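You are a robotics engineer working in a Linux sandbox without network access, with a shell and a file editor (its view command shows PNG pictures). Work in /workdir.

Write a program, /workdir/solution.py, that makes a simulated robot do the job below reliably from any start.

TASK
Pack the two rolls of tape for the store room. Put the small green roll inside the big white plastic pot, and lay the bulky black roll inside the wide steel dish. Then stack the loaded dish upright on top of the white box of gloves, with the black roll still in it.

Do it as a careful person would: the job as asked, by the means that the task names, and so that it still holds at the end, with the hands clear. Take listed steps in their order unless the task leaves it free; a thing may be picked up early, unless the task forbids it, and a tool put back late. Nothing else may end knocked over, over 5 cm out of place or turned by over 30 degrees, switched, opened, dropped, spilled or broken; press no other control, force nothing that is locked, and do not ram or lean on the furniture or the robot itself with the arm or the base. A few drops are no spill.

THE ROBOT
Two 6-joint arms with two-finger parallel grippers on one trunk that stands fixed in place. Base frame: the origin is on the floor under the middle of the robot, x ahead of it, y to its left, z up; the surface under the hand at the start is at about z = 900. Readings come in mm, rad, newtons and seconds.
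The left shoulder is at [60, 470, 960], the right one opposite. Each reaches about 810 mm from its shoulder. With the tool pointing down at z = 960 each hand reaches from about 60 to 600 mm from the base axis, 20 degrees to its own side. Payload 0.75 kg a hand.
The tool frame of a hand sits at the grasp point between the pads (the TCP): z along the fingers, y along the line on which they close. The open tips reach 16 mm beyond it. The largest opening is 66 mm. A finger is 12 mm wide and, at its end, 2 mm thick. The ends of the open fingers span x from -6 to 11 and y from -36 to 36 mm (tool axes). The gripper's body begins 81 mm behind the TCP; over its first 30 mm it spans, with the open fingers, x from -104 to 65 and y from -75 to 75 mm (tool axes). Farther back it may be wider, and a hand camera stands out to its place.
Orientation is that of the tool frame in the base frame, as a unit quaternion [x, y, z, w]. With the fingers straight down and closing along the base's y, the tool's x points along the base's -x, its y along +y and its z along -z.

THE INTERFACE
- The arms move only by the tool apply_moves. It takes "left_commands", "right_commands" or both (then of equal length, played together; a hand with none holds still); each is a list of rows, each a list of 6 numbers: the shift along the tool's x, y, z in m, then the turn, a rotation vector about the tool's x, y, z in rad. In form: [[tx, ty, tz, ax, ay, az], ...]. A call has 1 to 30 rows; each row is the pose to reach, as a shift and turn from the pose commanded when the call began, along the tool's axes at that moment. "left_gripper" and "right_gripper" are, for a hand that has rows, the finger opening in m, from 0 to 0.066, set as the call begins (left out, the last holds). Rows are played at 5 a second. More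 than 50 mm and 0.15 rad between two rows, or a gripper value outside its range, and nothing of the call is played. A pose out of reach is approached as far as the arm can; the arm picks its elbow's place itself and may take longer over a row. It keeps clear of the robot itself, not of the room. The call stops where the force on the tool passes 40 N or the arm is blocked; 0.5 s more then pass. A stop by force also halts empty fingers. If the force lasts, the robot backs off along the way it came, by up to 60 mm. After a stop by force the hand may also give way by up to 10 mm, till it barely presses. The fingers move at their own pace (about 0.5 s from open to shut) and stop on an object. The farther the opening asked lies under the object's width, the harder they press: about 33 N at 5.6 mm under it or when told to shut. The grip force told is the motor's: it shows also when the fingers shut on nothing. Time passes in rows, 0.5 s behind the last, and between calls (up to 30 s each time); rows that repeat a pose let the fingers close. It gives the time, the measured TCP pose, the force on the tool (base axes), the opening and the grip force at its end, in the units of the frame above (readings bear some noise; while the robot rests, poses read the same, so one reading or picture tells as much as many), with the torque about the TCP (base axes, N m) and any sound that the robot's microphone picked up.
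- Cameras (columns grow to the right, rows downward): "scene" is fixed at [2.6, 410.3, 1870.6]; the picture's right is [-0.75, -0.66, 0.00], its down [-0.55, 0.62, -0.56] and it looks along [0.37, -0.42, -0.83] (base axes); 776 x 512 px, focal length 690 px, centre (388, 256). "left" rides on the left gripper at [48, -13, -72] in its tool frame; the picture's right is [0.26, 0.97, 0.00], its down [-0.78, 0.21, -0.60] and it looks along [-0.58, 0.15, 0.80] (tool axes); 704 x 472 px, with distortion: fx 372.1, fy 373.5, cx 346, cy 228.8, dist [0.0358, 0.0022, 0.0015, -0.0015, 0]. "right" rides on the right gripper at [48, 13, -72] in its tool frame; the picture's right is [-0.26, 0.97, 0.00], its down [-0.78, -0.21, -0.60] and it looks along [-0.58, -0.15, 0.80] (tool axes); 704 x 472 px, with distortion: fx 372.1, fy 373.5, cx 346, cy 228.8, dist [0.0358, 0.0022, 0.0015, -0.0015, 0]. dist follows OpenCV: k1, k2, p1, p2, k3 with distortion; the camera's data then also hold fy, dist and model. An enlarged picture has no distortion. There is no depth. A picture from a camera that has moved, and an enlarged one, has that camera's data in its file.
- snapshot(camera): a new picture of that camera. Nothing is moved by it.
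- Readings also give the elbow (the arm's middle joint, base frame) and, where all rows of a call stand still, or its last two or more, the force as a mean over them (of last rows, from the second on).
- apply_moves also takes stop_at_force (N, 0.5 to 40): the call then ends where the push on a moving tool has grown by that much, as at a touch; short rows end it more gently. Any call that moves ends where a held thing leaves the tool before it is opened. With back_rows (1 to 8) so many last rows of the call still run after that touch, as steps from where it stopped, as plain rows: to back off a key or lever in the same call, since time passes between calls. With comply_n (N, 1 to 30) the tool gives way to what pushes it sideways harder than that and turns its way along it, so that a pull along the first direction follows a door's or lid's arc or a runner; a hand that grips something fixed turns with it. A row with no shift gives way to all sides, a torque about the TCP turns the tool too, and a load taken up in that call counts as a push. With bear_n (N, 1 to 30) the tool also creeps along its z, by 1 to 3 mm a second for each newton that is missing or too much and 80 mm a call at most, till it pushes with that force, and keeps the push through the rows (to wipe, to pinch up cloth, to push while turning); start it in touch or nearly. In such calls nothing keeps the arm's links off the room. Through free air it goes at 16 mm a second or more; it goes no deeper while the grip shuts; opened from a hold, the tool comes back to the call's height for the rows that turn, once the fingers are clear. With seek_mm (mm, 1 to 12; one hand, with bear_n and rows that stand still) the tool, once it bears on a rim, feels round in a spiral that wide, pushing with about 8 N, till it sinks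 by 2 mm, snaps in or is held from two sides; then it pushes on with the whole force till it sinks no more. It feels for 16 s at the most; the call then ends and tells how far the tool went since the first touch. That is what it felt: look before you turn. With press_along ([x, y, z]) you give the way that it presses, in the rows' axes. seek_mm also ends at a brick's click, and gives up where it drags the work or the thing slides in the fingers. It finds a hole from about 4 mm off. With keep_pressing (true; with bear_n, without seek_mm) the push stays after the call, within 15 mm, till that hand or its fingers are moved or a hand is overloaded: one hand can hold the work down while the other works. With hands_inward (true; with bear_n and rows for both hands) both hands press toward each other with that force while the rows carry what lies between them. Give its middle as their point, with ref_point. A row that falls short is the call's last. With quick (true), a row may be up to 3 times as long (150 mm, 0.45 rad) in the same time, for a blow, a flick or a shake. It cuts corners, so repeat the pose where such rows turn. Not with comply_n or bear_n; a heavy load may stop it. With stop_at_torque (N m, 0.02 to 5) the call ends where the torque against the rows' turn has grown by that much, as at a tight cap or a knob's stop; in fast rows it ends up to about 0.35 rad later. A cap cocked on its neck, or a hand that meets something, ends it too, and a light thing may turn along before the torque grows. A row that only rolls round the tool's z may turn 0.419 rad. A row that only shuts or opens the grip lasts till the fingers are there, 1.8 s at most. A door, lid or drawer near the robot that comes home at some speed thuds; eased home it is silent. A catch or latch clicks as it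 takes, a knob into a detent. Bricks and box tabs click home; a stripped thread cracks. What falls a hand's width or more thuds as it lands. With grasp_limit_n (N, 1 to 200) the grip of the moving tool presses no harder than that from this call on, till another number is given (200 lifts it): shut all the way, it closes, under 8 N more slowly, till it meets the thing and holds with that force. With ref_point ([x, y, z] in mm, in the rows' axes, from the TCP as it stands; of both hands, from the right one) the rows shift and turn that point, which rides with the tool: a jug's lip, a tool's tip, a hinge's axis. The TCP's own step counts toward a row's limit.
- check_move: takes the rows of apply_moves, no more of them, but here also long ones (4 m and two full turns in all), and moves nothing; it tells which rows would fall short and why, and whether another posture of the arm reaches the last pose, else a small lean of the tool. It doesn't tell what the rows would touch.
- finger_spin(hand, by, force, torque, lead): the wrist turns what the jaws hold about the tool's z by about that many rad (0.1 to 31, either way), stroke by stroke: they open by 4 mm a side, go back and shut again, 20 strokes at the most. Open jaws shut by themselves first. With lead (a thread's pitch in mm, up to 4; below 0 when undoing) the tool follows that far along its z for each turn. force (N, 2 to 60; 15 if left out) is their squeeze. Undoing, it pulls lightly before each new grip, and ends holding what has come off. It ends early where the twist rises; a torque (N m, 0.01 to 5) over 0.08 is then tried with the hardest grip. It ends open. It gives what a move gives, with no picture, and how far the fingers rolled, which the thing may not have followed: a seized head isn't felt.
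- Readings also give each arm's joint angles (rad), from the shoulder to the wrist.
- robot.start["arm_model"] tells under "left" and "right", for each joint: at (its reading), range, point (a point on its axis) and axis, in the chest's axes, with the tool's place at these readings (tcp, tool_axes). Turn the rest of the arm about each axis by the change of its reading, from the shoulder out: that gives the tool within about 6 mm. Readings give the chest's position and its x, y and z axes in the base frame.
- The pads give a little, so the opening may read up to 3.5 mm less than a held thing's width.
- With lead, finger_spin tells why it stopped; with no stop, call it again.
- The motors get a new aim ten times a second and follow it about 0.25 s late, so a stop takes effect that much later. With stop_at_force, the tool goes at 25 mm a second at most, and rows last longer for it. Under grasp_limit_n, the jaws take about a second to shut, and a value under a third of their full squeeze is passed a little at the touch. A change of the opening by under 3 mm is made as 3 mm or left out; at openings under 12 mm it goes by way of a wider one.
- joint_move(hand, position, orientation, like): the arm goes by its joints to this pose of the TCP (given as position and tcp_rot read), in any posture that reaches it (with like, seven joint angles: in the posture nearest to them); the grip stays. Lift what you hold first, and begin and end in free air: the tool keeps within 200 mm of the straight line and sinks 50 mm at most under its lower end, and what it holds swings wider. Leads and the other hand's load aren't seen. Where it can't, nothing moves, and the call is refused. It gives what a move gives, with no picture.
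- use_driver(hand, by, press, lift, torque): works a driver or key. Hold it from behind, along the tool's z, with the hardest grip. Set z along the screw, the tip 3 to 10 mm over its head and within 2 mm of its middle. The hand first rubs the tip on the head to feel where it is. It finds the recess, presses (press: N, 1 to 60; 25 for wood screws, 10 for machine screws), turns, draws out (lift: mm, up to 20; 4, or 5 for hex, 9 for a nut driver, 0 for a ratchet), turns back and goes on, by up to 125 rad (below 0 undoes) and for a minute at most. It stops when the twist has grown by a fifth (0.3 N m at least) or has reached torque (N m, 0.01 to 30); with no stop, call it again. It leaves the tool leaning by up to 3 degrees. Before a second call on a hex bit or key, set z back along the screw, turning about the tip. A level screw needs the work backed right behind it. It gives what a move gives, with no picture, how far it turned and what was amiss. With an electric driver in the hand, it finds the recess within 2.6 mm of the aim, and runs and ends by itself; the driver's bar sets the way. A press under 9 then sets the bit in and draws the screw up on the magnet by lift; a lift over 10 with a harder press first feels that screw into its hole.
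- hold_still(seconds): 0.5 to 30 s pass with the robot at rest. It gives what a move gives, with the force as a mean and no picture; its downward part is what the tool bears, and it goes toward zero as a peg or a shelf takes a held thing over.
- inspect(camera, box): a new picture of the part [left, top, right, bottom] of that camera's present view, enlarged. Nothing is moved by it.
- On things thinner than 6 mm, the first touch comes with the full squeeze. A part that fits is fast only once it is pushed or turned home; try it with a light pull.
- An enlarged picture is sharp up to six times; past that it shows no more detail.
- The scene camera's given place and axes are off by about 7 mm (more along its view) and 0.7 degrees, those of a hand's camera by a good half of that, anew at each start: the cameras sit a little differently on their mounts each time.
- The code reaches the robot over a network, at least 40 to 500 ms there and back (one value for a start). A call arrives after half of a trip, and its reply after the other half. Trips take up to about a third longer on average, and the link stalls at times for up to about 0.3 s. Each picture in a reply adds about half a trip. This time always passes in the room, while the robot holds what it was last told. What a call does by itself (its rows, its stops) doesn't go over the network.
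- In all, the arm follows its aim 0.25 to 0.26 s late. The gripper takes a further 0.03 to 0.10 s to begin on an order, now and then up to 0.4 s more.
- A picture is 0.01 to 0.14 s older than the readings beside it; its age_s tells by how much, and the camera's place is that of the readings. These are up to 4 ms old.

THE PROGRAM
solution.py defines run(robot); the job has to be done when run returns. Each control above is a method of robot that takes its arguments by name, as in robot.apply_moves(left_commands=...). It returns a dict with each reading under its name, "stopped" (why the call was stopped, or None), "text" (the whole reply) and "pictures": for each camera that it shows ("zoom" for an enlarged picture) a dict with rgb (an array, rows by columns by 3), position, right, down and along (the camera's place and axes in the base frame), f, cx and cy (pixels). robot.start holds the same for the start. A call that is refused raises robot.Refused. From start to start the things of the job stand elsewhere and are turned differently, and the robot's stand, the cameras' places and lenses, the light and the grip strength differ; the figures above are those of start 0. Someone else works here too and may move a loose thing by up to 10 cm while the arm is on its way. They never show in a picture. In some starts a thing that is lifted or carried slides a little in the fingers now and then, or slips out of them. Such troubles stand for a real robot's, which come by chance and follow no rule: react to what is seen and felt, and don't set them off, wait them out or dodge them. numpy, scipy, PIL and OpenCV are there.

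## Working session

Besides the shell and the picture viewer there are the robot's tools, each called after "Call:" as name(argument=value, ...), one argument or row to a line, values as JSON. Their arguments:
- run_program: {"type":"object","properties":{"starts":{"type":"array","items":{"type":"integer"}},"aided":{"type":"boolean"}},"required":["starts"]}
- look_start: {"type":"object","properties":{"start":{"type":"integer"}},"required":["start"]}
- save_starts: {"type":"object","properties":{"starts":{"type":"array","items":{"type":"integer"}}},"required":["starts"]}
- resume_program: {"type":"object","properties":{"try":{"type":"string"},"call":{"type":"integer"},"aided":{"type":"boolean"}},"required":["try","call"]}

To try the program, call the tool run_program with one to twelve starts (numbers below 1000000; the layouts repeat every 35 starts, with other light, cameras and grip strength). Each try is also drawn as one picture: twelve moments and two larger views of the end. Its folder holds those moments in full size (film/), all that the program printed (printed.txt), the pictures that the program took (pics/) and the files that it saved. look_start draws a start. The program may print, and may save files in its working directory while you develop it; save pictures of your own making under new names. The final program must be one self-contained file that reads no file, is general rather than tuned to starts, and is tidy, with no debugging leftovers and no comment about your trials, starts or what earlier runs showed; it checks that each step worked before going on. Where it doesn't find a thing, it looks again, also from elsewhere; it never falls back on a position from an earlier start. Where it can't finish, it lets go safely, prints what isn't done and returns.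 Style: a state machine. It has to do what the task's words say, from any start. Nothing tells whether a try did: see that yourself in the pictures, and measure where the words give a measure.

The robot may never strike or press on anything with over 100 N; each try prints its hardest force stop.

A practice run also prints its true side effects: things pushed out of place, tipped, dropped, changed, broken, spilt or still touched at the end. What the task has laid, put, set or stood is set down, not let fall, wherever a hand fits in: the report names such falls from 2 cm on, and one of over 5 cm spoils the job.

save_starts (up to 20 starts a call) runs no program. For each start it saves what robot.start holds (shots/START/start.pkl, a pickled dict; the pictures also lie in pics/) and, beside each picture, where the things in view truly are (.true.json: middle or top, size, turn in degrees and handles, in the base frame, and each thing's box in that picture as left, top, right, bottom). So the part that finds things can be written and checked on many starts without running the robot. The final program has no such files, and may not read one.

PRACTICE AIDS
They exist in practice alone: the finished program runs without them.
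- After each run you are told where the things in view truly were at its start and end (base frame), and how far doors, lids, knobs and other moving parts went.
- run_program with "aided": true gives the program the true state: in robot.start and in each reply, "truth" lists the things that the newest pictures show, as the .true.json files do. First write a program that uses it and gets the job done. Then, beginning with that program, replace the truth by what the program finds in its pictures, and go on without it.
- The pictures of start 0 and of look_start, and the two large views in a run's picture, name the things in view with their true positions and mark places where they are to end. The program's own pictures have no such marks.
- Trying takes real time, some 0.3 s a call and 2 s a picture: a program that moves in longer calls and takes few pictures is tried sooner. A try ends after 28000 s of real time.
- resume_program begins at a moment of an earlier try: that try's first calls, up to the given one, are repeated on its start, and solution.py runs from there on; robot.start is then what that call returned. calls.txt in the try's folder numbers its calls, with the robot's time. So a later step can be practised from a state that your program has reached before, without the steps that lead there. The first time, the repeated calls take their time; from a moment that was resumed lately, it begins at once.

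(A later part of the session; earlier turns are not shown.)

Call:
run_program(
  starts=[20015,20022,20034,20018,20037,20027],
)

```text
start 20015: the program ran to its end; ended at 422 s after 261 calls; force stops 0; side effects: none; picture: runs/046_start20015/film.png
truly, at the start (base frame, mm): insulating tape middle [388.0, 360.0, 909.0], turned 19.0 degrees; waste water pot middle [348.0, 199.0, 965.0], turned -126.0 degrees; duct tape middle [384.0, -182.0, 924.0], turned 131.0 degrees; parts dish top [390.0, 20.0, 914.0], turned -90.0 degrees; steel parts dish middle [390.0, 20.0, 921.0], turned -90.0 degrees; box of nitrile gloves middle [540.0, 120.0, 933.0], turned -90.0 degrees; coarse filter middle [565.0, -405.0, 950.0], turned -99.0 degrees; absolute filter middle [545.0, -310.0, 950.0], turned -86.0 degrees; clogged filter middle [570.0, -220.0, 950.0], turned -77.0 degrees
truly, at the end (base frame, mm): insulating tape middle [339.0, 189.0, 913.0], turned -5.0 degrees; waste water pot middle [348.0, 199.0, 965.0], turned -126.0 degrees; duct tape middle [403.0, -181.0, 924.0], turned 104.0 degrees; parts dish top [390.0, 20.0, 914.0], turned -90.0 degrees; steel parts dish middle [390.0, 20.0, 921.0], turned -90.0 degrees; box of nitrile gloves middle [540.0, 120.0, 933.0], turned -90.0 degrees; coarse filter middle [565.0, -405.0, 950.0], turned -99.0 degrees; absolute filter middle [545.0, -310.0, 950.0], turned -86.0 degrees; clogged filter middle [570.0, -220.0, 950.0], turned -77.0 degrees
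truly, parts that move: generator switch turns from -12 (shut) to 12 (open) degrees: -12 at the start, -12 to -12 on the way, -12 at the end; generator head turns from 0 (shut) to 100 (open) degrees: -0 at the start, -0 to -0 on the way, -0 at the end; top drawer slides from 0 (shut) to 475 (open) mm: 0 at the start, 0 to 0 on the way, 0 at the end; fan switch turns from -12 (shut) to 12 (open) degrees: -12 at the start, -12 to -12 on the way, -12 at the end; fan speed dial turns from -120 (shut) to 120 (open) degrees: -120 at the start, -120 to -120 on the way, -120 at the end; second drawer slides from 0 (shut) to 475 (open) mm: 0 at the start, 0 to 0 on the way, 0 at the end
While laying the black roll inside the dish: the black roll is out of reach.
While laying the black roll inside the dish: the black roll is out of reach.
While laying the black roll inside the dish: the left hand does not see the dish where it was.
While laying the black roll inside the dish: the dish is out of reach.
While laying the black roll inside the dish: the dish is out of reach.
While laying the black roll inside the dish: the dish is out of reach.
While laying the black roll inside the dish: the right arm was stopped: stopped in row 5 (right hand): the held thing left the tool; the commanded pose is now the measured one.
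Not done: laying the black roll inside the dish; stacking the loaded dish on the box of gloves.

start 20022: the program ran to its end; ended at 370 s after 189 calls; force stops 0; side effects: none; picture: runs/046_start20022/film.png
truly, at the start (base frame, mm): insulating tape middle [435.0, 306.0, 909.0], turned 162.0 degrees; waste water pot middle [289.0, 227.0, 965.0], turned 8.0 degrees; duct tape middle [315.0, -313.0, 924.0], turned -7.0 degrees; parts dish top [311.0, -38.0, 914.0], turned -32.0 degrees; steel parts dish middle [311.0, -38.0, 921.0], turned -32.0 degrees; box of nitrile gloves middle [540.0, 70.0, 933.0], turned -90.0 degrees; coarse filter middle [565.0, -455.0, 950.0], turned -99.0 degrees; absolute filter middle [545.0, -360.0, 950.0], turned -86.0 degrees; clogged filter middle [570.0, -270.0, 950.0], turned -77.0 degrees; beaker middle [550.0, 400.0, 947.0], turned -90.0 degrees; memory card middle [530.0, -180.0, 902.0], turned -78.0 degrees
truly, at the end (base frame, mm): insulating tape middle [299.0, 219.0, 913.0], turned 146.0 degrees; waste water pot middle [284.0, 226.0, 965.0], turned 6.0 degrees; duct tape middle [537.0, 80.0, 1004.0], turned 66.0 degrees; parts dish top [533.0, 79.0, 980.0], turned 6.0 degrees; steel parts dish middle [533.0, 79.0, 987.0], turned 6.0 degrees; box of nitrile gloves middle [538.0, 71.0, 933.0], turned -90.0 degrees; coarse filter middle [565.0, -455.0, 950.0], turned -99.0 degrees; absolute filter middle [545.0, -360.0, 950.0], turned -86.0 degrees; clogged filter middle [570.0, -270.0, 950.0], turned -77.0 degrees
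truly, parts that move: generator switch turns from -12 (shut) to 12 (open) degrees: -12 at the start, -12 to -12 on the way, -12 at the end; cleaner spray trigger turns from 0 (shut) to 20 (open) degrees: -0 at the start, -0 to -0 on the way, -0 at the end; generator head turns from 0 (shut) to 100 (open) degrees: -0 at the start, -0 to -0 on the way, -0 at the end; lab balance tare button slides from 0 (shut) to 2 (open) mm: -0 at the start, -0 to -0 on the way, -0 at the end; top drawer slides from 0 (shut) to 475 (open) mm: 0 at the start, 0 to 0 on the way, 0 at the end; fan speed dial turns from -120 (shut) to 120 (open) degrees: -120 at the start, -120 to -120 on the way, -120 at the end; second drawer slides from 0 (shut) to 475 (open) mm: 0 at the start, 0 to 0 on the way, 0 at the end; fan switch turns from -12 (shut) to 12 (open) degrees: -12 at the start, -12 to -12 on the way, -12 at the end
While putting the green roll inside the pot: the green roll is no longer under the hand.
All done.

start 20034: the program ran to its end; ended at 246 s after 148 calls; force stops 0; side effects: none; picture: runs/046_start20034/film.png
truly, at the start (base frame, mm): insulating tape middle [470.0, 308.0, 909.0], turned 153.0 degrees; waste water pot middle [284.0, 230.0, 965.0], turned -157.0 degrees; duct tape middle [337.0, -267.0, 924.0], turned 110.0 degrees; parts dish top [326.0, -19.0, 914.0], turned 155.0 degrees; steel parts dish middle [326.0, -19.0, 921.0], turned 155.0 degrees; box of nitrile gloves middle [540.0, 70.0, 933.0], turned -90.0 degrees; coarse filter middle [565.0, -455.0, 950.0], turned -99.0 degrees; absolute filter middle [545.0, -360.0, 950.0], turned -86.0 degrees; clogged filter middle [570.0, -270.0, 950.0], turned -77.0 degrees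; beaker middle [550.0, 400.0, 947.0], turned -90.0 degrees
truly, at the end (base frame, mm): insulating tape middle [292.0, 218.0, 913.0], turned 121.0 degrees; waste water pot middle [284.0, 230.0, 965.0], turned -157.0 degrees; duct tape middle [540.0, 75.0, 1004.0], turned 156.0 degrees; steel parts dish middle [538.0, 76.0, 987.0], turned 173.0 degrees; box of nitrile gloves middle [540.0, 70.0, 933.0], turned -90.0 degrees; coarse filter middle [565.0, -455.0, 950.0], turned -99.0 degrees; absolute filter middle [545.0, -360.0, 950.0], turned -86.0 degrees; clogged filter middle [570.0, -270.0, 950.0], turned -77.0 degrees; salt pot middle [570.0, 510.0, 930.0], turned -90.0 degrees; beaker middle [550.0, 400.0, 947.0], turned -90.0 degrees
truly, parts that move: generator head turns from 0 (shut) to 100 (open) degrees: -0 at the start, -0 to -0 on the way, -0 at the end; generator switch turns from -12 (shut) to 12 (open) degrees: -12 at the start, -12 to -12 on the way, -12 at the end; top drawer slides from 0 (shut) to 475 (open) mm: 0 at the start, 0 to 0 on the way, 0 at the end; fan switch turns from -12 (shut) to 12 (open) degrees: -12 at the start, -12 to -12 on the way, -12 at the end; fan speed dial turns from -120 (shut) to 120 (open) degrees: -120 at the start, -120 to -120 on the way, -120 at the end; second drawer slides from 0 (shut) to 475 (open) mm: 0 at the start, 0 to 0 on the way, 0 at the end
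All done.

start 20018: the program ran to its end; ended at 331 s after 177 calls; force stops 0; side effects: none; picture: runs/046_start20018/film.png
truly, at the start (base frame, mm): insulating tape middle [480.0, 319.0, 909.0], turned 99.0 degrees; waste water pot middle [428.0, 196.0, 965.0], turned -13.0 degrees; duct tape middle [392.0, -236.0, 924.0], turned -159.0 degrees; parts dish top [395.0, 20.0, 914.0], turned -2.0 degrees; steel parts dish middle [395.0, 20.0, 921.0], turned -2.0 degrees; box of nitrile gloves middle [590.0, 70.0, 933.0], turned -90.0 degrees; beaker middle [600.0, 400.0, 947.0], turned -90.0 degrees; absolute filter middle [595.0, -360.0, 950.0], turned -86.0 degrees; coarse filter middle [615.0, -455.0, 950.0], turned -99.0 degrees; salt pot middle [620.0, 510.0, 930.0], turned -90.0 degrees; weighing dish middle [580.0, 615.0, 912.0], turned -90.0 degrees; clogged filter middle [620.0, -270.0, 950.0], turned -77.0 degrees
truly, at the end (base frame, mm): insulating tape middle [422.0, 184.0, 913.0], turned 70.0 degrees; waste water pot middle [428.0, 196.0, 965.0], turned -13.0 degrees; duct tape middle [594.0, 82.0, 1004.0], turned -132.0 degrees; parts dish top [593.0, 80.0, 980.0], turned 10.0 degrees; steel parts dish middle [593.0, 80.0, 987.0], turned 10.0 degrees; box of nitrile gloves middle [589.0, 70.0, 933.0], turned -90.0 degrees; absolute filter middle [595.0, -360.0, 950.0], turned -86.0 degrees; coarse filter middle [615.0, -455.0, 950.0], turned -99.0 degrees; beaker middle [600.0, 400.0, 947.0], turned -90.0 degrees; salt pot middle [620.0, 510.0, 930.0], turned -90.0 degrees; weighing dish middle [580.0, 615.0, 912.0], turned -90.0 degrees; clogged filter middle [620.0, -270.0, 950.0], turned -77.0 degrees
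truly, parts that move: generator switch turns from -12 (shut) to 12 (open) degrees: -12 at the start, -12 to -12 on the way, -12 at the end; cleaner spray trigger turns from 0 (shut) to 20 (open) degrees: -0 at the start, -0 to -0 on the way, -0 at the end; generator head turns from 0 (shut) to 100 (open) degrees: -0 at the start, -0 to -0 on the way, -0 at the end; lab balance tare button slides from 0 (shut) to 2 (open) mm: -0 at the start, -0 to -0 on the way, -0 at the end; top drawer slides from 0 (shut) to 475 (open) mm: 0 at the start, 0 to 0 on the way, 0 at the end; fan speed dial turns from -120 (shut) to 120 (open) degrees: -120 at the start, -120 to -120 on the way, -120 at the end; fan switch turns from -12 (shut) to 12 (open) degrees: -12 at the start, -12 to -12 on the way, -12 at the end; second drawer slides from 0 (shut) to 475 (open) mm: 0 at the start, 0 to 0 on the way, 0 at the end
All done.

start 20037: the program ran to its end; ended at 284 s after 163 calls; force stops 0; side effects: none; picture: runs/046_start20037/film.png
truly, at the start (base frame, mm): insulating tape middle [609.0, 269.0, 909.0], turned 137.0 degrees; waste water pot middle [444.0, 296.0, 965.0], turned 101.0 degrees; duct tape middle [399.0, -287.0, 924.0], turned -123.0 degrees; parts dish top [357.0, -63.0, 914.0], turned 37.0 degrees; steel parts dish middle [357.0, -63.0, 921.0], turned 37.0 degrees; box of nitrile gloves middle [590.0, 70.0, 933.0], turned -90.0 degrees; coarse filter middle [615.0, -455.0, 950.0], turned -99.0 degrees; absolute filter middle [595.0, -360.0, 950.0], turned -86.0 degrees; clogged filter middle [620.0, -270.0, 950.0], turned -77.0 degrees
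truly, at the end (base frame, mm): waste water pot middle [444.0, 296.0, 965.0], turned 101.0 degrees; duct tape middle [583.0, 73.0, 1004.0], turned -62.0 degrees; parts dish top [582.0, 76.0, 980.0], turned 69.0 degrees; steel parts dish middle [582.0, 76.0, 987.0], turned 69.0 degrees; box of nitrile gloves middle [586.0, 76.0, 933.0], turned -90.0 degrees; beaker middle [600.0, 400.0, 947.0], turned -90.0 degrees; salt pot middle [620.0, 510.0, 930.0], turned -90.0 degrees; weighing dish middle [580.0, 615.0, 912.0], turned -90.0 degrees
truly, parts that move: generator switch turns from -12 (shut) to 12 (open) degrees: -12 at the start, -12 to -12 on the way, -12 at the end; generator head turns from 0 (shut) to 100 (open) degrees: -0 at the start, -0 to -0 on the way, -0 at the end; cleaner spray trigger turns from 0 (shut) to 20 (open) degrees: -0 at the start, -0 to -0 on the way, -0 at the end; top drawer slides from 0 (shut) to 475 (open) mm: 0 at the start, 0 to 0 on the way, 0 at the end; fan speed dial turns from -120 (shut) to 120 (open) degrees: -120 at the start, -120 to -120 on the way, -120 at the end; second drawer slides from 0 (shut) to 475 (open) mm: 0 at the start, 0 to 0 on the way, 0 at the end; fan switch turns from -12 (shut) to 12 (open) degrees: -12 at the start, -12 to -12 on the way, -12 at the end
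All done.

start 20027: the program ran to its end; ended at 1170 s after 315 calls; force stops 0; side effects: none; picture: runs/046_start20027/film.png
truly, at the start (base frame, mm): insulating tape middle [408.0, 299.0, 909.0], turned 132.0 degrees; waste water pot middle [376.0, 159.0, 965.0], turned 154.0 degrees; duct tape middle [398.0, -273.0, 924.0], turned 166.0 degrees; steel parts dish middle [357.0, -79.0, 921.0], turned 34.0 degrees; box of nitrile gloves middle [540.0, 70.0, 933.0], turned -90.0 degrees; coarse filter middle [565.0, -455.0, 950.0], turned -99.0 degrees; beaker middle [550.0, 400.0, 947.0], turned -90.0 degrees; absolute filter middle [545.0, -360.0, 950.0], turned -86.0 degrees; salt pot middle [570.0, 510.0, 930.0], turned -90.0 degrees; weighing dish middle [530.0, 615.0, 912.0], turned -90.0 degrees; clogged filter middle [570.0, -270.0, 950.0], turned -77.0 degrees; memory card middle [530.0, -180.0, 902.0], turned -78.0 degrees; flask of salt water middle [690.0, 390.0, 972.0], turned -90.0 degrees
truly, at the end (base frame, mm): waste water pot middle [376.0, 159.0, 965.0], turned 154.0 degrees; duct tape middle [530.0, 64.0, 1004.0], turned 160.0 degrees; steel parts dish middle [532.0, 69.0, 987.0], turned 19.0 degrees; box of nitrile gloves middle [541.0, 69.0, 933.0], turned -90.0 degrees; beaker middle [550.0, 400.0, 947.0], turned -90.0 degrees; salt pot middle [570.0, 510.0, 930.0], turned -90.0 degrees; weighing dish middle [530.0, 615.0, 912.0], turned -90.0 degrees
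truly, parts that move: generator switch turns from -12 (shut) to 12 (open) degrees: -12 at the start, -12 to -12 on the way, -12 at the end; generator head turns from 0 (shut) to 100 (open) degrees: -0 at the start, -0 to -0 on the way, -0 at the end; cleaner spray trigger turns from 0 (shut) to 20 (open) degrees: -0 at the start, -0 to -0 on the way, -0 at the end; fan speed dial turns from -120 (shut) to 120 (open) degrees: -120 at the start, -120 to -120 on the way, -120 at the end; fan switch turns from -12 (shut) to 12 (open) degrees: -12 at the start, -12 to -12 on the way, -12 at the end; top drawer slides from 0 (shut) to 475 (open) mm: 0 at the start, 0 to 0 on the way, 0 at the end; second drawer slides from 0 (shut) to 475 (open) mm: 0 at the start, 0 to 0 on the way, 0 at the end
While stacking the loaded dish on the box of gloves: the left hand does not see the dish where it was.
While stacking the loaded dish on the box of gloves: the left hand does not see the box of gloves where it was.
While stacking the loaded dish on the box of gloves: a thing is nowhere to be seen.
While stacking the loaded dish on the box of gloves: a thing is nowhere to be seen.
Not done: stacking the loaded dish on the box of gloves.
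```

```bash
cd /workdir && sed -n '/CHECK green/,$p' runs/046_start20015/trace.txt | cut -c1-170 | head -130
```

```text
[58] t87 CHECK green roll left 
[61] t90 SURVEY green roll left 
   glass [[552.8 447.7  37.  995. ]] None
[64] t96 PREVIEW black roll right 
   [66] hand dish [638.1 203.3 902.8] tilt3.1 q0.57 o0.62 s0.48 near [635.4 181.  900. ] 
   shift [ 8.3 31.6  0. ]
[67] t105 PICK black roll right 
   plan 3000 Stance(azimuth=150, side=1, pitch=0)
   [69] hand black roll [ 385.1 -188.2  898.2] tilt1.6 q0.96 o0.96 s1.00 near [ 388.6 -172.4  900. ] 
   plan 3000 Stance(azimuth=150, side=1, pitch=0)
While laying the black roll inside the dish: the black roll is out of reach.
[70] t111 RECOVER black roll right 
[71] t114 SURVEY black roll right 
   glass [[555.5 470.   37.  995. ]] None
[73] t117 PREVIEW black roll left 
   [76] hand dish [600.9 173.5 914.7] tilt5.7 q0.54 o0.54 s0.33 near [638.1 203.3 902.8] 
   shift [-28.9   1.8   0. ]
[77] t128 PICK black roll left 
   plan 1554 Stance(azimuth=45, side=-1, pitch=46)
   [80] hand black roll [ 388.8 -172.4  893.3] tilt1.7 q0.95 o0.95 s0.88 near [ 351.4 -202.2  900. ] 
   plan 1537 Stance(azimuth=45, side=-1, pitch=46)
While laying the black roll inside the dish: the black roll is out of reach.
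[81] t139 RECOVER black roll left 
[82] t142 SURVEY black roll left 
   glass [[518.3 440.1  37.  995. ]] None
[85] t152 PREVIEW black roll left 
   [88] hand dish [548.1 154.4 917.8] tilt5.7 q0.35 o0.38 s0.42 near [600.9 173.5 914.7] 
   [91] hand dish [554.7 185.8 912.4] tilt9.5 q0.36 o0.42 s0.82 near [600.9 173.5 914.7] 
   [93] hand dish [555.9 180.6 917.4] tilt7.9 q0.39 o0.44 s0.80 near [600.9 173.5 914.7] 
While laying the black roll inside the dish: the left hand does not see the dish where it was.
[93] t179 RECOVER black roll left 
[94] t184 SURVEY black roll left 
   [98] zoom dish [ 635.7 -482.8  900. ] tilt0.0 q0.31 o0.34 s1.00
   [99] zoom dish [ 604.8 -350.8  900. ] tilt0.0 q0.46 o0.46 s1.00
   [100] zoom dish [ 625.7 -607.6  900. ] tilt0.0 q0.33 o0.39 s1.00
   [100] search dish none
   glass [[518.3 440.1  37.  995. ]] None
[100] t191 SEARCH black roll left 
   [102] hand dish [713.2 175.3 896.9] tilt0.2 q0.65 o0.65 s0.77 near [709. 176. 900.] 
   [102] hand dish [415.1 161.7 909. ] tilt3.0 q0.59 o0.59 s0.19 near [408. 158. 900.] 
   [102] hand dish [614.  195.3 914.5] tilt2.2 q0.64 o0.64 s0.61 near [632. 194. 900.] 
   [104] hand dish [613.3 164.  906.5] tilt2.5 q0.46 o0.46 s0.66 near [604.2 202.  898.8] 
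   [106] hand dish [392.8  24.4 900.6] tilt0.4 q0.97 o0.97 s0.82 near [393.  24. 900.] 
   [106] hand dish [692.3 180.9 911.4] tilt2.8 q0.61 o0.64 s1.00 near [703. 191. 900.] 
   [106] hand dish [ 427.5 -227.9  889.9] tilt0.6 q0.55 o0.55 s0.18 near [ 411. -217.  900.] 
   [108] hand dish [394.   23.2 897.4] tilt0.7 q0.94 o0.94 s1.00 near [394.4  22.9 902.2] 
[108] t220 SURVEY black roll left 
   [112] zoom dish [ 635.6 -482.4  900. ] tilt0.0 q0.34 o0.37 s1.00
   [113] zoom dish [ 604.8 -351.2  900. ] tilt0.0 q0.37 o0.38 s1.00
   [114] zoom dish [735.6 246.4 900. ] tilt0.0 q0.38 o0.38 s1.00
   [114] search dish none
   glass [[518.4 440.1  37.  995. ]] None
[114] t227 PREVIEW black roll right 
   [116] hand dish [391.7  20.9 897.9] tilt0.5 q0.82 o0.82 s0.95 near [393.   25.7 896.9] 
   [118] zoom dish [ 636.2 -483.5  900. ] tilt0.0 q0.33 o0.34 s1.00
   [119] zoom dish [ 605.6 -353.   900. ] tilt0.0 q0.40 o0.40 s1.00
   [120] zoom dish [ 605.2 -600.5  900. ] tilt0.0 q0.35 o0.38 s1.00
   [120] search dish none
   shift [-28.9   1.8   0. ]
[120] t237 PICK black roll right 
   plan 21 Stance(azimuth=105, side=1, pitch=-24)
   [122] hand black roll [ 387.2 -180.1  899.8] tilt0.8 q0.96 o0.96 s1.00 near [ 389.1 -178.3  896.7] 
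   [124] zoom dish [ 636.5 -484.8  900. ] tilt0.0 q0.34 o0.36 s1.00
   [125] zoom dish [ 604.8 -351.1  900. ] tilt0.0 q0.38 o0.39 s1.00
   [126] zoom dish [ 606.  -602.5  900. ] tilt0.0 q0.34 o0.36 s1.00
   [126] search dish none
   plan 20 Stance(azimuth=105, side=1, pitch=-12)
   [129] hand black roll [ 386.5 -182.8  899.3] tilt0.2 q0.98 o0.98 s0.73 near [ 385.6 -182.6  899.4] 
   [134] last black roll [ 385.9 -182.6  899.2] tilt0.1 q0.99 o0.99 s0.79 d [-0.3  0.2 -0.1]
   feel False 968:6.5/6 959:0.0/7 940:-1.2/6 933:-0.5/6 xy [-0.7 -0.5]
   gap 19.4 grip 33 [ 376.1 -136.2  932.4]
   hold gap 19.4 [ 377.2 -134.1  969.3]  
[141] t267 CARRY black roll right Stance(azimuth=105, side=1, pitch=-12)
   [142] held [ 387.6 -180.9  936.7] tilt0.6 q0.90 o0.97 s0.23 turn 0.6 d [1.4 0.3 0.9]  
   [144] zoom dish [ 605.  -353.5  900. ] tilt0.0 q0.36 o0.36 s1.00
   [145] zoom dish [ 636.7 -485.3  900. ] tilt0.0 q0.32 o0.37 s1.00
   [146] zoom dish [730.2 262.1 900. ] tilt0.0 q0.40 o0.40 s1.00
   [146] search dish none
While laying the black roll inside the dish: the dish is out of reach.
[146] t267 RECOVER black roll right 
[147] t271 PUT_BACK black roll right 
   hold gap 19.4 [ 377.7 -134.2  977.6]  
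   feel True 963:2.6/-0 959:6.4/-2 955:7.4/3 951:3.2/4 947:0.0/4 943:-0.3/4 939:-0.4/4 935:0.5/4 931:1.7/12 931:1.7/12 xy [0.4 1. ]
   gap 28.5 grip 0 [ 377.2 -134.7  932.7]
[160] t290 SURVEY black roll right 
   scene black roll [ 356.1 -205.4  899.2] tilt0.0 q0.85 o0.85 s0.89 
   [164] zoom dish [ 636.6 -485.   900. ] tilt0.0 q0.36 o0.38 s1.00
   [165] zoom dish [ 605.5 -352.6  900. ] tilt0.0 q0.35 o0.35 s1.00
   [166] zoom dish [734.7 246.9 900. ] tilt0.0 q0.37 o0.37 s1.00
   [166] search dish none
   glass [[518.3 440.1  37.  995. ]] None
[166] t295 PREVIEW black roll right 
   [168] hand dish [390.3  18.6 898.5] tilt1.0 q0.80 o0.80 s0.96 near [392.5  22.4 899. ] 
   [170] zoom dish [ 636.1 -483.4  900. ] tilt0.0 q0.35 o0.38 s1.00
   [171] zoom dish [ 605.4 -352.8  900. ] tilt0.0 q0.41 o0.41 s1.00
   [172] zoom dish [735.5 245.6 900. ] tilt0.0 q0.33 o0.33 s1.00
   [172] search dish none
   shift [-28.9   1.8   0. ]
[172] t304 PICK black roll right 
   plan 16 Stance(azimuth=165, side=1, pitch=-24)
   [174] hand black roll [ 388.5 -182.1  899.5] tilt0.5 q0.95 o0.95 s1.00 near [ 356.1 -205.4  899.2] 
   [176] zoom dish [ 636.5 -484.6  900. ] tilt0.0 q0.34 o0.36 s1.00
   [177] zoom dish [ 605.4 -353.3  900. ] tilt0.0 q0.33 o0.33 s1.00
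   [178] zoom dish [736.  245.9 900. ] tilt0.0 q0.36 o0.36 s1.00
   [178] search dish none
   plan 16 Stance(azimuth=165, side=1, pitch=-24)
   [181] hand black roll [ 387.3 -179.8  898. ] tilt0.4 q0.99 o0.99 s0.74 near [ 386.8 -181.3  899.4] 
   [187] last black roll [ 386.2 -180.1  897.7] tilt0.0 q0.98 o0.98 s0.81 d [-0.5  0.2 -0. ]
   feel False 968:6.1/5 959:5.7/7 940:-0.3/6 933:0.4/7 xy [0.1 0.8]
   gap 20.3 grip 34 [ 341.1 -163.6  933.3]
   hold gap 20.2 [ 342.9 -165.   972.1]  
[194] t335 CARRY black roll right Stance(azimuth=165, side=1, pitch=-24)
   [195] held [ 388.3 -178.5  937. ] tilt0.8 q0.99 o0.99 s0.28 turn 1.1 d [0.2 2.3 0.3]  
   [197] zoom dish [ 585.2 -362.5  900. ] tilt0.0 q0.26 o0.26 s0.95
   [198] zoom dish [ 635.7 -482.9  900. ] tilt0.0 q0.35 o0.40 s1.00
   [199] zoom dish [ 604.9 -600.2  900. ] tilt0.0 q0.36 o0.41 s0.84
   [199] search dish none
While laying the black roll inside the dish: the dish is out of reach.
[199] t335 RECOVER black roll right 
[200] t339 PUT_BACK black roll right 
   hold gap 20.2 [ 346.2 -155.6  978.3]  
   feel True 963:14.6/3 959:1.3/1 955:1.1/4 951:-0.7/4 947:0.1/5 943:0.3/5 939:0.9/5 935:0.1/6 931:3.3/12 931:3.3/16 xy [0.8 1.2]
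   gap 28.2 grip 0 [ 347.4 -152.4  934.6]
[213] t359 SURVEY black roll right 
   scene black roll [ 356.1 -207.6  897.7] tilt0.0 q0.88 o0.88 s0.89 
   [217] zoom dish [ 629.1 -486.7  900. ] tilt0.0 q0.36 o0.39 s1.00
   [218] zoom dish [ 605.1 -353.2  900. ] tilt0.0 q0.34 o0.34 s1.00
   [219] zoom dish [731.2 259.6 900. ] tilt0.0 q0.33 o0.33 s1.00
   [219] search dish none
   glass [[518.3 440.2  37.  995. ]] None
```

```bash
cd /workdir && sed -n '/SET_DOWN dish/,$p' runs/046_start20027/trace.txt | cut -c1-170 | head -50; ls runs/046_start20027/pics | sed -n 1,200p | tr '\n' ' '
```

```text
[211] t417 SET_DOWN dish left Stance(azimuth=105, side=-1, pitch=12)
   feel True 1028:4.0/-0 1021:4.6/-11 1015:-0.0/-11 1010:3.5/-1 1006:0.2/2 1003:1.5/2 1000:2.4/4 997:1.6/5 997:-1.2/6 994:1.4/5 991:3.7/8 991:2.6/15 xy [ 2.3 -0.7]
   hold gap 3.6 [517.3 131.9 993.2]  
   gap 15.5 grip 0 [517.6 132.1 993.6]
[225] t439 CHECK dish left 
   [228] hand black roll [527.4  63.7 974.7] tilt1.2 q0.97 o0.97 s1.00 near [537.2  65.3 976. ] 
   [228] confirm dish [528.8  67.6 960.8] tilt1.2 q0.87 o0.87 s0.42 aim [527.1  63.6 960.7] 8 
   [231] hand black roll [532.5  63.5 976.7] tilt0.6 q0.99 o0.99 s1.00 near [531.   64.4 974.9] 
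   [231] confirm dish [535.1  67.8 962.4] tilt0.5 q0.88 o0.88 s0.48 aim [532.7  63.4 962.7] 8 
   [234] hand black roll [527.   64.2 973.2] tilt1.2 q1.00 o1.00 s1.00 near [530.9  64.5 975.6] 
   [234] confirm dish [529.3  67.1 959.3] tilt1.2 q0.47 o0.47 s0.13 aim [526.8  64.4 959.3] 8 
   [234] hand dish [529.8  65.5 958.4] tilt8.5 q0.63 o0.63 s0.18 near [526.8  64.4 959.3] 
While stacking the loaded dish on the box of gloves: the left hand does not see the dish where it was.
[234] t462 RECOVER dish left 
[235] t467 SURVEY dish left 
   scene black roll [533.7  70.6 975.6] tilt0.0 q0.70 o0.70 s1.00 
   scene dish [531.6  67.1 966. ] tilt0.0 q0.82 o0.82 s0.31 
   glass [[548.4 399.   37.  995. ]] None
[238] t472 PREVIEW dish left 
   [241] hand box of gloves [538.6  76.1 896.4] tilt3.8 q0.34 o0.40 s0.16 near [537.2  65.3 896. ] 
   [244] hand box of gloves [543.8  71.1 895.3] tilt2.0 q0.52 o0.86 s0.31 near [537.2  65.3 896. ] 
   [247] hand box of gloves [547.5  63.6 903. ] tilt8.6 q0.44 o0.49 s0.22 near [543.8  71.1 895.3] 
While stacking the loaded dish on the box of gloves: the left hand does not see the box of gloves where it was.
[247] t511 RECOVER dish left 
[248] t518 SURVEY dish left 
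   [251] zoom box of gloves [492.8 -37.2 900. ] tilt0.0 q0.14 o0.36 s1.00
   [251] search box of gloves none
   glass [[548.5 399.1  37.  995. ]] None
[251] t522 SEARCH dish left 
   [253] hand box of gloves [720.8 105.2 880.3] tilt3.1 q0.39 o0.41 s0.27 near [694. 110. 900.] 
   [253] hand box of gloves [663.7  89.1 913.7] tilt2.6 q0.22 o0.37 s0.21 near [646.  98. 900.] 
   [253] hand box of gloves [708.7 159.4 891.3] tilt2.4 q0.17 o0.47 s0.39 near [688. 164. 900.] 
   [255] hand box of gloves [460.4 -22.3 887. ] tilt3.3 q0.33 o0.34 s0.30 near [456. -18. 900.] 
   [255] hand box of gloves [433.2  33.4 892.4] tilt1.8 q0.26 o0.43 s0.34 near [426.   6. 900.] 
   [255] hand box of gloves [495.5 -32.6 886. ] tilt3.0 q0.42 o0.50 s0.25 near [488. -24. 900.] 
   [257] hand box of gloves [434.9  88.3 909.7] tilt4.2 q0.38 o0.52 s0.49 near [438.  74. 900.] 
   [257] hand box of gloves [ 633.9 -105.2  882.8] tilt4.0 q0.35 o0.46 s0.46 near [ 620. -104.  900.] 
   [257] hand box of gloves [763.1 -54.2 907.4] tilt1.4 q0.29 o0.33 s0.58 near [772. -54. 900.] 
   [259] hand box of gloves [687.6 107.3 922.4] tilt3.3 q0.24 o0.51 s0.18 near [682. 104. 900.] 
   [259] hand box of gloves [790.1 144.  893.4] tilt5.6 q0.24 o0.69 s0.39 near [772. 158. 900.] 
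   [259] hand box of gloves [709.4 164.8 888.1] tilt3.3 q0.17 o0.50 s0.29 near [694. 182. 900.] 
   [261] hand box of gloves [765.  164.2 922.1] tilt3.7 q0.16 o0.53 s0.52 near [760. 170. 900.] 
   [261] hand box of gloves [658.4 -25.1 903.3] tilt3.4 q0.30 o0.35 s0.44 near [670. -30. 900.] 
   [261] hand box of gloves [740.4  96.7 905.9] tilt6.2 q0.12 o0.35 s0.39 near [748.  92. 900.] 
   [263] hand box of gloves [ 707.2 -389.   927.4] tilt8.0 q0.30 o0.52 s0.26 near [ 742. -408.  900.] 
   [263] hand box of gloves [ 773.8 -339.   900.4] tilt6.3 q0.24 o0.33 s0.65 near [ 772. -340.  900.] 
   [263] hand box of gloves [ 680.9 -367.6  897. ] tilt2.9 q0.21 o0.35 s0.19 near [ 682. -384.  900.] 
   [266] hand box of gloves [ 406.2 -567.7  903.2] tilt4.3 q0.22 o0.45 s0.40 near [ 402. -572.  900.] 
   [266] hand box of gloves [ 355.1 -592.5  900.9] tilt2.7 q0.19 o0.90 s0.24 near [ 360. -596.  900.] 
   [266] hand box of gloves [ 362.6 -592.   899.6] tilt3.5 q0.19 o0.90 s0.24 near [ 372. -626.  900.] 
000_left.json 000_left.png 000_right.json 000_right.png 000_scene.json 000_scene.png 001_scene.json 001_scene.png 002_zoom.json 002_zoom.png 003_zoom.json 003_zoom.png 004_zoom.json 004_zoom.png 005_zoom.json 005_zoom.png 006_zoom.json 006_zoom.png 008_zoom.json 008_zoom.png 011_scene.json 011_scene.png 012_zoom.json 012_zoom.png 013_zoom.json 013_zoom.png 014_zoom.json 014_zoom.png 017_left.json 017_left.png 019_left.json 019_left.png 022_left.json 022_left.png 024_left.json 024_left.png 027_left.json 027_left.png 029_scene.json 029_scene.png 032_left.json 032_left.png 034_left.json 034_left.png 037_left.json 037_left.png 038_scene.json 038_scene.png 040_left.json 040_left.png 043_left.json 043_left.png 047_left.json 047_left.png 048_scene.json 048_scene.png 052_left.json 052_left.png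 055_left.json 055_left.png 057_left.json 057_left.png 058_scene.json 058_scene.png 062_left.json 062_left.png 069_left.json 069_left.png 077_scene.json 077_scene.png 078_left.json 078_left.png 080_left.json 080_left.png 102_left.json 102_left.png 104_scene.json 104_scene.png 108_right.json 108_right.png 110_right.json 110_right.png 113_right.json 113_right.png 114_scene.json 114_scene.png 116_right.json 116_right.png 118_right.json 118_right.png 121_right.json 121_right.png 122_scene.json 122_scene.png 123_zoom.json 123_zoom.png 124_zoom.json 124_zoom.png 125_zoom.json 125_zoom.png 129_right.json 129_right.png 135_right.json 135_right.png 143_right.json 143_right.png 144_scene.json 144_scene.png 145_zoom.json 145_zoom.png 146_zoom.json 146_zoom.png 147_zoom.json 147_zoom.png 148_right.json 148_right.png 150_right.json 150_right.png 151_right.json 151_right.png 177_right.json 177_right.png 179_right.json 179_right.png 181_right.json 181_right.png 184_scene.json 184_scene.png 185_zoom.json 185_zoom.png 186_zoom.json 186_zoom.png 187_zoom.json 187_zoom.png 190_left.json 190_left.png 194_left.json 194_left.png 197_left.json 197_left.png 198_scene.json 198_scene.png 200_left.json 200_left.png 202_left.json 202_left.png 205_left.json 205_left.png 206_scene.json 206_scene.png 207_zoom.json 207_zoom.png 208_zoom.json 208_zoom.png 212_left.json 212_left.png 218_left.json 218_left.png 230_scene.json 230_scene.png 231_left.json 231_left.png 234_left.json 234_left.png 257_left.json 257_left.png 261_left.json 261_left.png 264_left.json 264_left.png 267_scene.json 267_scene.png 268_zoom.json 268_zoom.png 271_left.json 271_left.png 275_left.json 275_left.png 278_left.json 278_left.png 281_scene.json 281_scene.png 282_zoom.json 282_zoom.png 284_left.json 284_left.png 287_left.json 287_left.png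 289_left.json 289_left.png 292_left.json 292_left.png 294_left.json 294_left.png 297_left.json 297_left.png 300_right.json 300_right.png 303_right.json 303_right.png 
```

```bash
cd /workdir && sed -n '1,/CHECK green/p' runs/046_start20015/trace.txt | cut -c1-170 | head -60; echo ......; sed -n '1,/SET_DOWN dish/p' runs/046_start20027/trace.txt | grep -v "feel\|hold gap" | cut -c1-150 | sed -n '/PREVIEW black/,$p'
```

```text
[0] t0 SURVEY green roll left 
   scene black roll [ 380.3 -204.   900. ] tilt0.0 q0.91 o0.91 s1.00 
   [3] zoom dish [ 665.7 -487.4  900. ] tilt0.0 q0.38 o0.45 s1.00
   [4] zoom dish [ 634.1 -603.4  900. ] tilt0.0 q0.30 o0.32 s1.00
   [5] zoom dish [ 649.3 -609.8  900. ] tilt0.0 q0.37 o0.43 s1.00
   [5] search dish none
   [6] zoom box of gloves [533.4 110.  900. ] tilt0.0 q0.64 o0.64 s1.00
   [7] zoom box of gloves [534.2  79.4 900. ] tilt0.0 q0.33 o0.41 s1.00
   scene box of gloves [533.4 110.  900. ] tilt0.0 q0.64 o0.64 s1.00 
   scene pot [343.1 187.2 900. ] tilt0.0 q0.89 o0.89 s1.00 
   scene green roll [381.9 352.1 900. ] tilt0.0 q1.00 o1.00 s1.00 
   [13] zoom dish [ 665.7 -487.   900. ] tilt0.0 q0.38 o0.42 s1.00
   [14] zoom dish [ 635.3 -355.4  900. ] tilt0.0 q0.28 o0.30 s1.00
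   [15] zoom dish [ 634.1 -600.   900. ] tilt0.0 q0.36 o0.37 s1.00
   [15] search dish none
   glass [[547.2 438.4  37.  995. ]] None
[15] t17 PREVIEW green roll left 
   [17] hand green roll [382.4 358.9 896.8] tilt1.6 q0.99 o0.99 s1.00 near [381.9 352.1 900. ] 
   shift [5.6 9.4 0. ]
[19] t28 PICK green roll left 
   plan 0 Stance(azimuth=75, side=1, pitch=0)
   [21] hand green roll [387.5 360.4 898.4] tilt0.2 q0.98 o0.98 s1.00 near [387.4 361.5 898.2] 
   [23] zoom dish [771.  263.3 900. ] tilt0.0 q0.27 o0.32 s1.00
   [24] zoom dish [737.5 345.7 900. ] tilt0.0 q0.48 o0.55 s0.76
   [25] zoom dish [ 228.9 -395.1  900. ] tilt0.0 q0.18 o0.18 s1.00
   [25] search dish none
   plan 0 Stance(azimuth=75, side=1, pitch=0)
   [28] hand green roll [388.4 360.  899.8] tilt0.3 q1.00 o1.00 s0.89 near [387.4 361.  898.3] 
   [30] last green roll [388.5 360.5 900.1] tilt0.0 q0.99 o0.99 s0.77 d [-0.1  0.2  0.4]
   feel False 938:-0.2/7 929:-0.0/6 929:-1.4/8 922:0.8/7 xy [ 0.5 -0.6]
   gap 13.8 grip 33 [398.6 382.8 921.8]
   hold gap 13.6 [394.1 384.4 946.4]  
[36] t49 CARRY green roll left Stance(azimuth=75, side=1, pitch=0)
   [38] zoom dish [635.4 181.  900. ] tilt0.0 q0.64 o0.64 s0.34
   [39] zoom dish [769.3 265.  900. ] tilt0.0 q0.34 o0.37 s1.00
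   scene dish [635.4 181.  900. ] tilt0.0 q0.64 o0.64 s0.34 
   [40] zoom box of gloves [751.7 -87.2 900. ] tilt0.0 q0.19 o0.41 s0.26
   [40] search box of gloves none
   glance [-21.7  12.5   0. ]
   hold gap 13.6 [ 336.6  214.2 1097. ]  
[42] t63 AIM green roll left 
   [43] confirm pot [349.2 202.7 899.3] tilt0.1 q0.55 o0.72 s0.26 aim [348.6 196.5 900.1] 28 
   hold gap 13.6 [ 356.9  205.5 1084.8]  
[45] t65 SET_DOWN green roll left Stance(azimuth=45, side=1, pitch=0)
   feel False 1073:6.5/4 1063:-4.6/6 1053:-2.3/6 1043:-5.9/5 1021:-0.7/5 1001:3.9/4 985:4.5/6 975:4.4/4 969:-0.8/4 965:0.5/7 961:0.9/6 xy [-0.5 -0.9]
   hold gap 13.1 [357.6 205.9 961.5]  
   gap 21.1 grip 0 [357.3 205.6 961.4]
[58] t87 CHECK green roll left 
......
[86] t175 PREVIEW black roll right 
   [89] hand dish [366.1 -76.  898.6] tilt3.9 q0.71 o0.88 s0.93 near [359.1 -79.2 900. ] 
   [91] hand dish [355.4 -77.9 901.3] tilt2.0 q0.75 o0.80 s0.86 near [352.2 -73.7 899.4] 
   [93] hand dish [346.6 -73.  900.1] tilt2.4 q0.97 o0.97 s0.81 near [350.9 -82.8 900.5] 
   shift [7.9 3.4 0. ]
[94] t200 PICK black roll right 
   plan 0 Stance(azimuth=180, side=-1, pitch=0)
   [96] hand black roll [ 404.8 -266.   901.8] tilt0.8 q0.94 o0.94 s0.96 near [ 394.  -262.9  900. ] 
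   [98] hand black roll [ 400.3 -262.7  899.7] tilt0.7 q0.93 o0.93 s0.96 near [ 401.9 -265.7  901.4] 
   [100] hand black roll [ 398.4 -265.6  899.8] tilt0.6 q0.95 o0.95 s0.97 near [ 401.8 -264.8  900.3] 
   [102] zoom dish [692.8 536.5 900. ] tilt0.0 q0.32 o0.42 s1.00
   [103] zoom dish [ 694.4 -101.7  900. ] tilt0.0 q0.33 o0.36 s0.92
   [104] zoom dish [ 384.4 -282.3  900. ] tilt0.0 q0.44 o0.45 s0.55
   [104] search dish none
   [104] search box of gloves none
   plan 0 Stance(azimuth=180, side=-1, pitch=0)
   [107] hand black roll [ 400.5 -264.6  901.2] tilt0.8 q1.00 o1.00 s0.46 near [ 400.1 -264.2  900.2] 
   [113] last black roll [ 399.1 -264.2  900.4] tilt0.0 q1.00 o1.00 s0.38 d [-0.   0.3 -0.2]
   gap 17.2 grip 26 [ 351.4 -267.8  931.4]
[119] t250 CARRY black roll right Stance(azimuth=180, side=-1, pitch=0)
   [120] held [ 390.9 -265.5  915.5] tilt6.7 q0.35 o0.59 s0.13 turn 6.5 d [-4.   0.7 -2.6]  
   [122] zoom dish [771.  377.8 900. ] tilt0.0 q0.44 o0.44 s1.00
   [123] zoom dish [ 370.8 -278.8  900. ] tilt0.0 q0.39 o0.39 s0.35
   [124] zoom dish [691.7 535.1 900. ] tilt0.0 q0.27 o0.35 s1.00
   [124] search dish none
   glance [25.  0.  0.]
[126] t260 AIM black roll right 
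   [127] held [375.  -65.8 992. ] tilt7.2 q0.38 o0.63 s0.13 turn 6.7 d [-3.9  0.2 -2.5]  
   [128] confirm dish [354.6 -64.4 901.2] tilt0.3 q0.78 o0.78 s0.28 aim [352.9 -67.6 903. ] 28 
   tip 0.0 0.0
[132] t267 SET_DOWN black roll right Stance(azimuth=195, side=-1, pitch=0)
   gap 28.1 grip 0 [308.4 -84.2 941.2]
[148] t292 CHECK black roll right 
   [151] hand black roll [354.5 -66.4 918.9] tilt1.5 q0.99 o0.99 s1.00 near [352.9 -67.6 917. ] 
   [151] confirm dish [354.9 -61.3 904.9] tilt1.4 q0.96 o0.96 s0.58 aim [354.8 -66.2 904.9] 8 
   [153] hand black roll [348.8 -66.8 916. ] tilt0.8 q1.00 o1.00 s1.00 near [350.8 -69.8 917.8] 
   [153] confirm dish [349.  -61.7 902.2] tilt0.9 q0.89 o0.89 s0.48 aim [348.6 -66.6 902. ] 8 
   [155] hand black roll [347.5 -70.7 914.2] tilt0.9 q0.99 o0.99 s1.00 near [350.6 -68.8 916.6] 
   [155] confirm dish [347.7 -65.7 900.3] tilt0.9 q0.97 o0.97 s0.44 aim [347.3 -70.8 900.2] 8 
[155] t302 SURVEY black roll right 
   scene black roll [350.1 -69.1 915.3] tilt0.0 q0.86 o0.86 s0.76 
   [159] zoom dish [771.2 376.6 900. ] tilt0.0 q0.48 o0.48 s1.00
   [160] zoom dish [692.7 535.7 900. ] tilt0.0 q0.29 o0.36 s1.00
   [161] zoom dish [350.3 -65.2 900. ] tilt0.0 q0.53 o0.53 s0.18
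   [161] search dish none
   glass [[544.4 413.3  37.  995. ]] None
[161] t310 PREVIEW dish left 
   [164] hand box of gloves [540.9  69.5 894.5] tilt1.1 q0.91 o0.91 s0.80 near [532.9  79.3 900. ] 
   [167] hand box of gloves [537.9  71.4 894. ] tilt0.6 q0.92 o0.92 s0.83 near [537.3  71.  893. ] 
   [170] hand box of gloves [539.3  68.6 893.8] tilt1.1 q0.86 o0.86 s0.88 near [540.   70.2 894.9] 
   shift [ 12.2 -10.6   0. ]
[171] t342 PICK dish left 
   plan 14 Stance(azimuth=120, side=-1, pitch=12)
   [173] hand black roll [353.3 -83.  911.1] tilt0.9 q0.99 o0.99 s1.00 near [354.4 -83.1 915.3] 
   [173] confirm dish [353.3 -77.6 897.2] tilt0.9 q0.88 o0.88 s0.35 aim [353.2 -83.1 897.1] 8 
   [175] hand black roll [355.3 -82.3 909.6] tilt0.6 q0.99 o0.99 s1.00 near [355.2 -80.9 909.7] 
   [175] confirm dish [355.4 -78.2 895.6] tilt0.4 q0.80 o0.80 s0.46 aim [355.4 -82.4 895.6] 8 
   [178] hand black roll [356.2 -80.9 909.8] tilt0.4 q0.99 o0.99 s1.00 near [354.4 -80.8 908.9] 
   [178] confirm dish [356.9 -76.2 895.4] tilt0.2 q0.83 o0.83 s0.54 aim [356.2 -80.9 895.8] 8 
   [180] zoom pot [770.9 614.  900. ] tilt0.0 q0.20 o0.21 s1.00
   [181] zoom pot [ 435.2 -259.8  900. ] tilt0.0 q0.20 o0.20 s1.00
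   [181] search pot none
   plan 12 Stance(azimuth=120, side=-1, pitch=12)
   [185] hand black roll [356.6 -79.4 912.7] tilt0.3 q1.00 o1.00 s0.67 near [354.9 -81.1 909.4] 
   [185] confirm dish [357.6 -75.6 898.8] tilt0.3 q0.97 o0.97 s0.29 aim [357.2 -74.6 898.7] 4 
   [190] last black roll [356.  -79.5 913. ] tilt0.1 q1.00 o1.00 s0.56 d [-0.6  0.2 -0.1]
   gap 3.9 grip 26 [319.  -16.6 928.7]
[201] t400 CARRY dish left Stance(azimuth=120, side=-1, pitch=12)
   glance [-21.7  12.5  30. ]
[205] t408 AIM dish left 
   [206] confirm box of gloves [535.8  69.8 895.7] tilt0.1 q0.61 o0.61 s0.26 aim [537.2  65.3 896. ] 28 
[211] t417 SET_DOWN dish left Stance(azimuth=105, side=-1, pitch=12)
```

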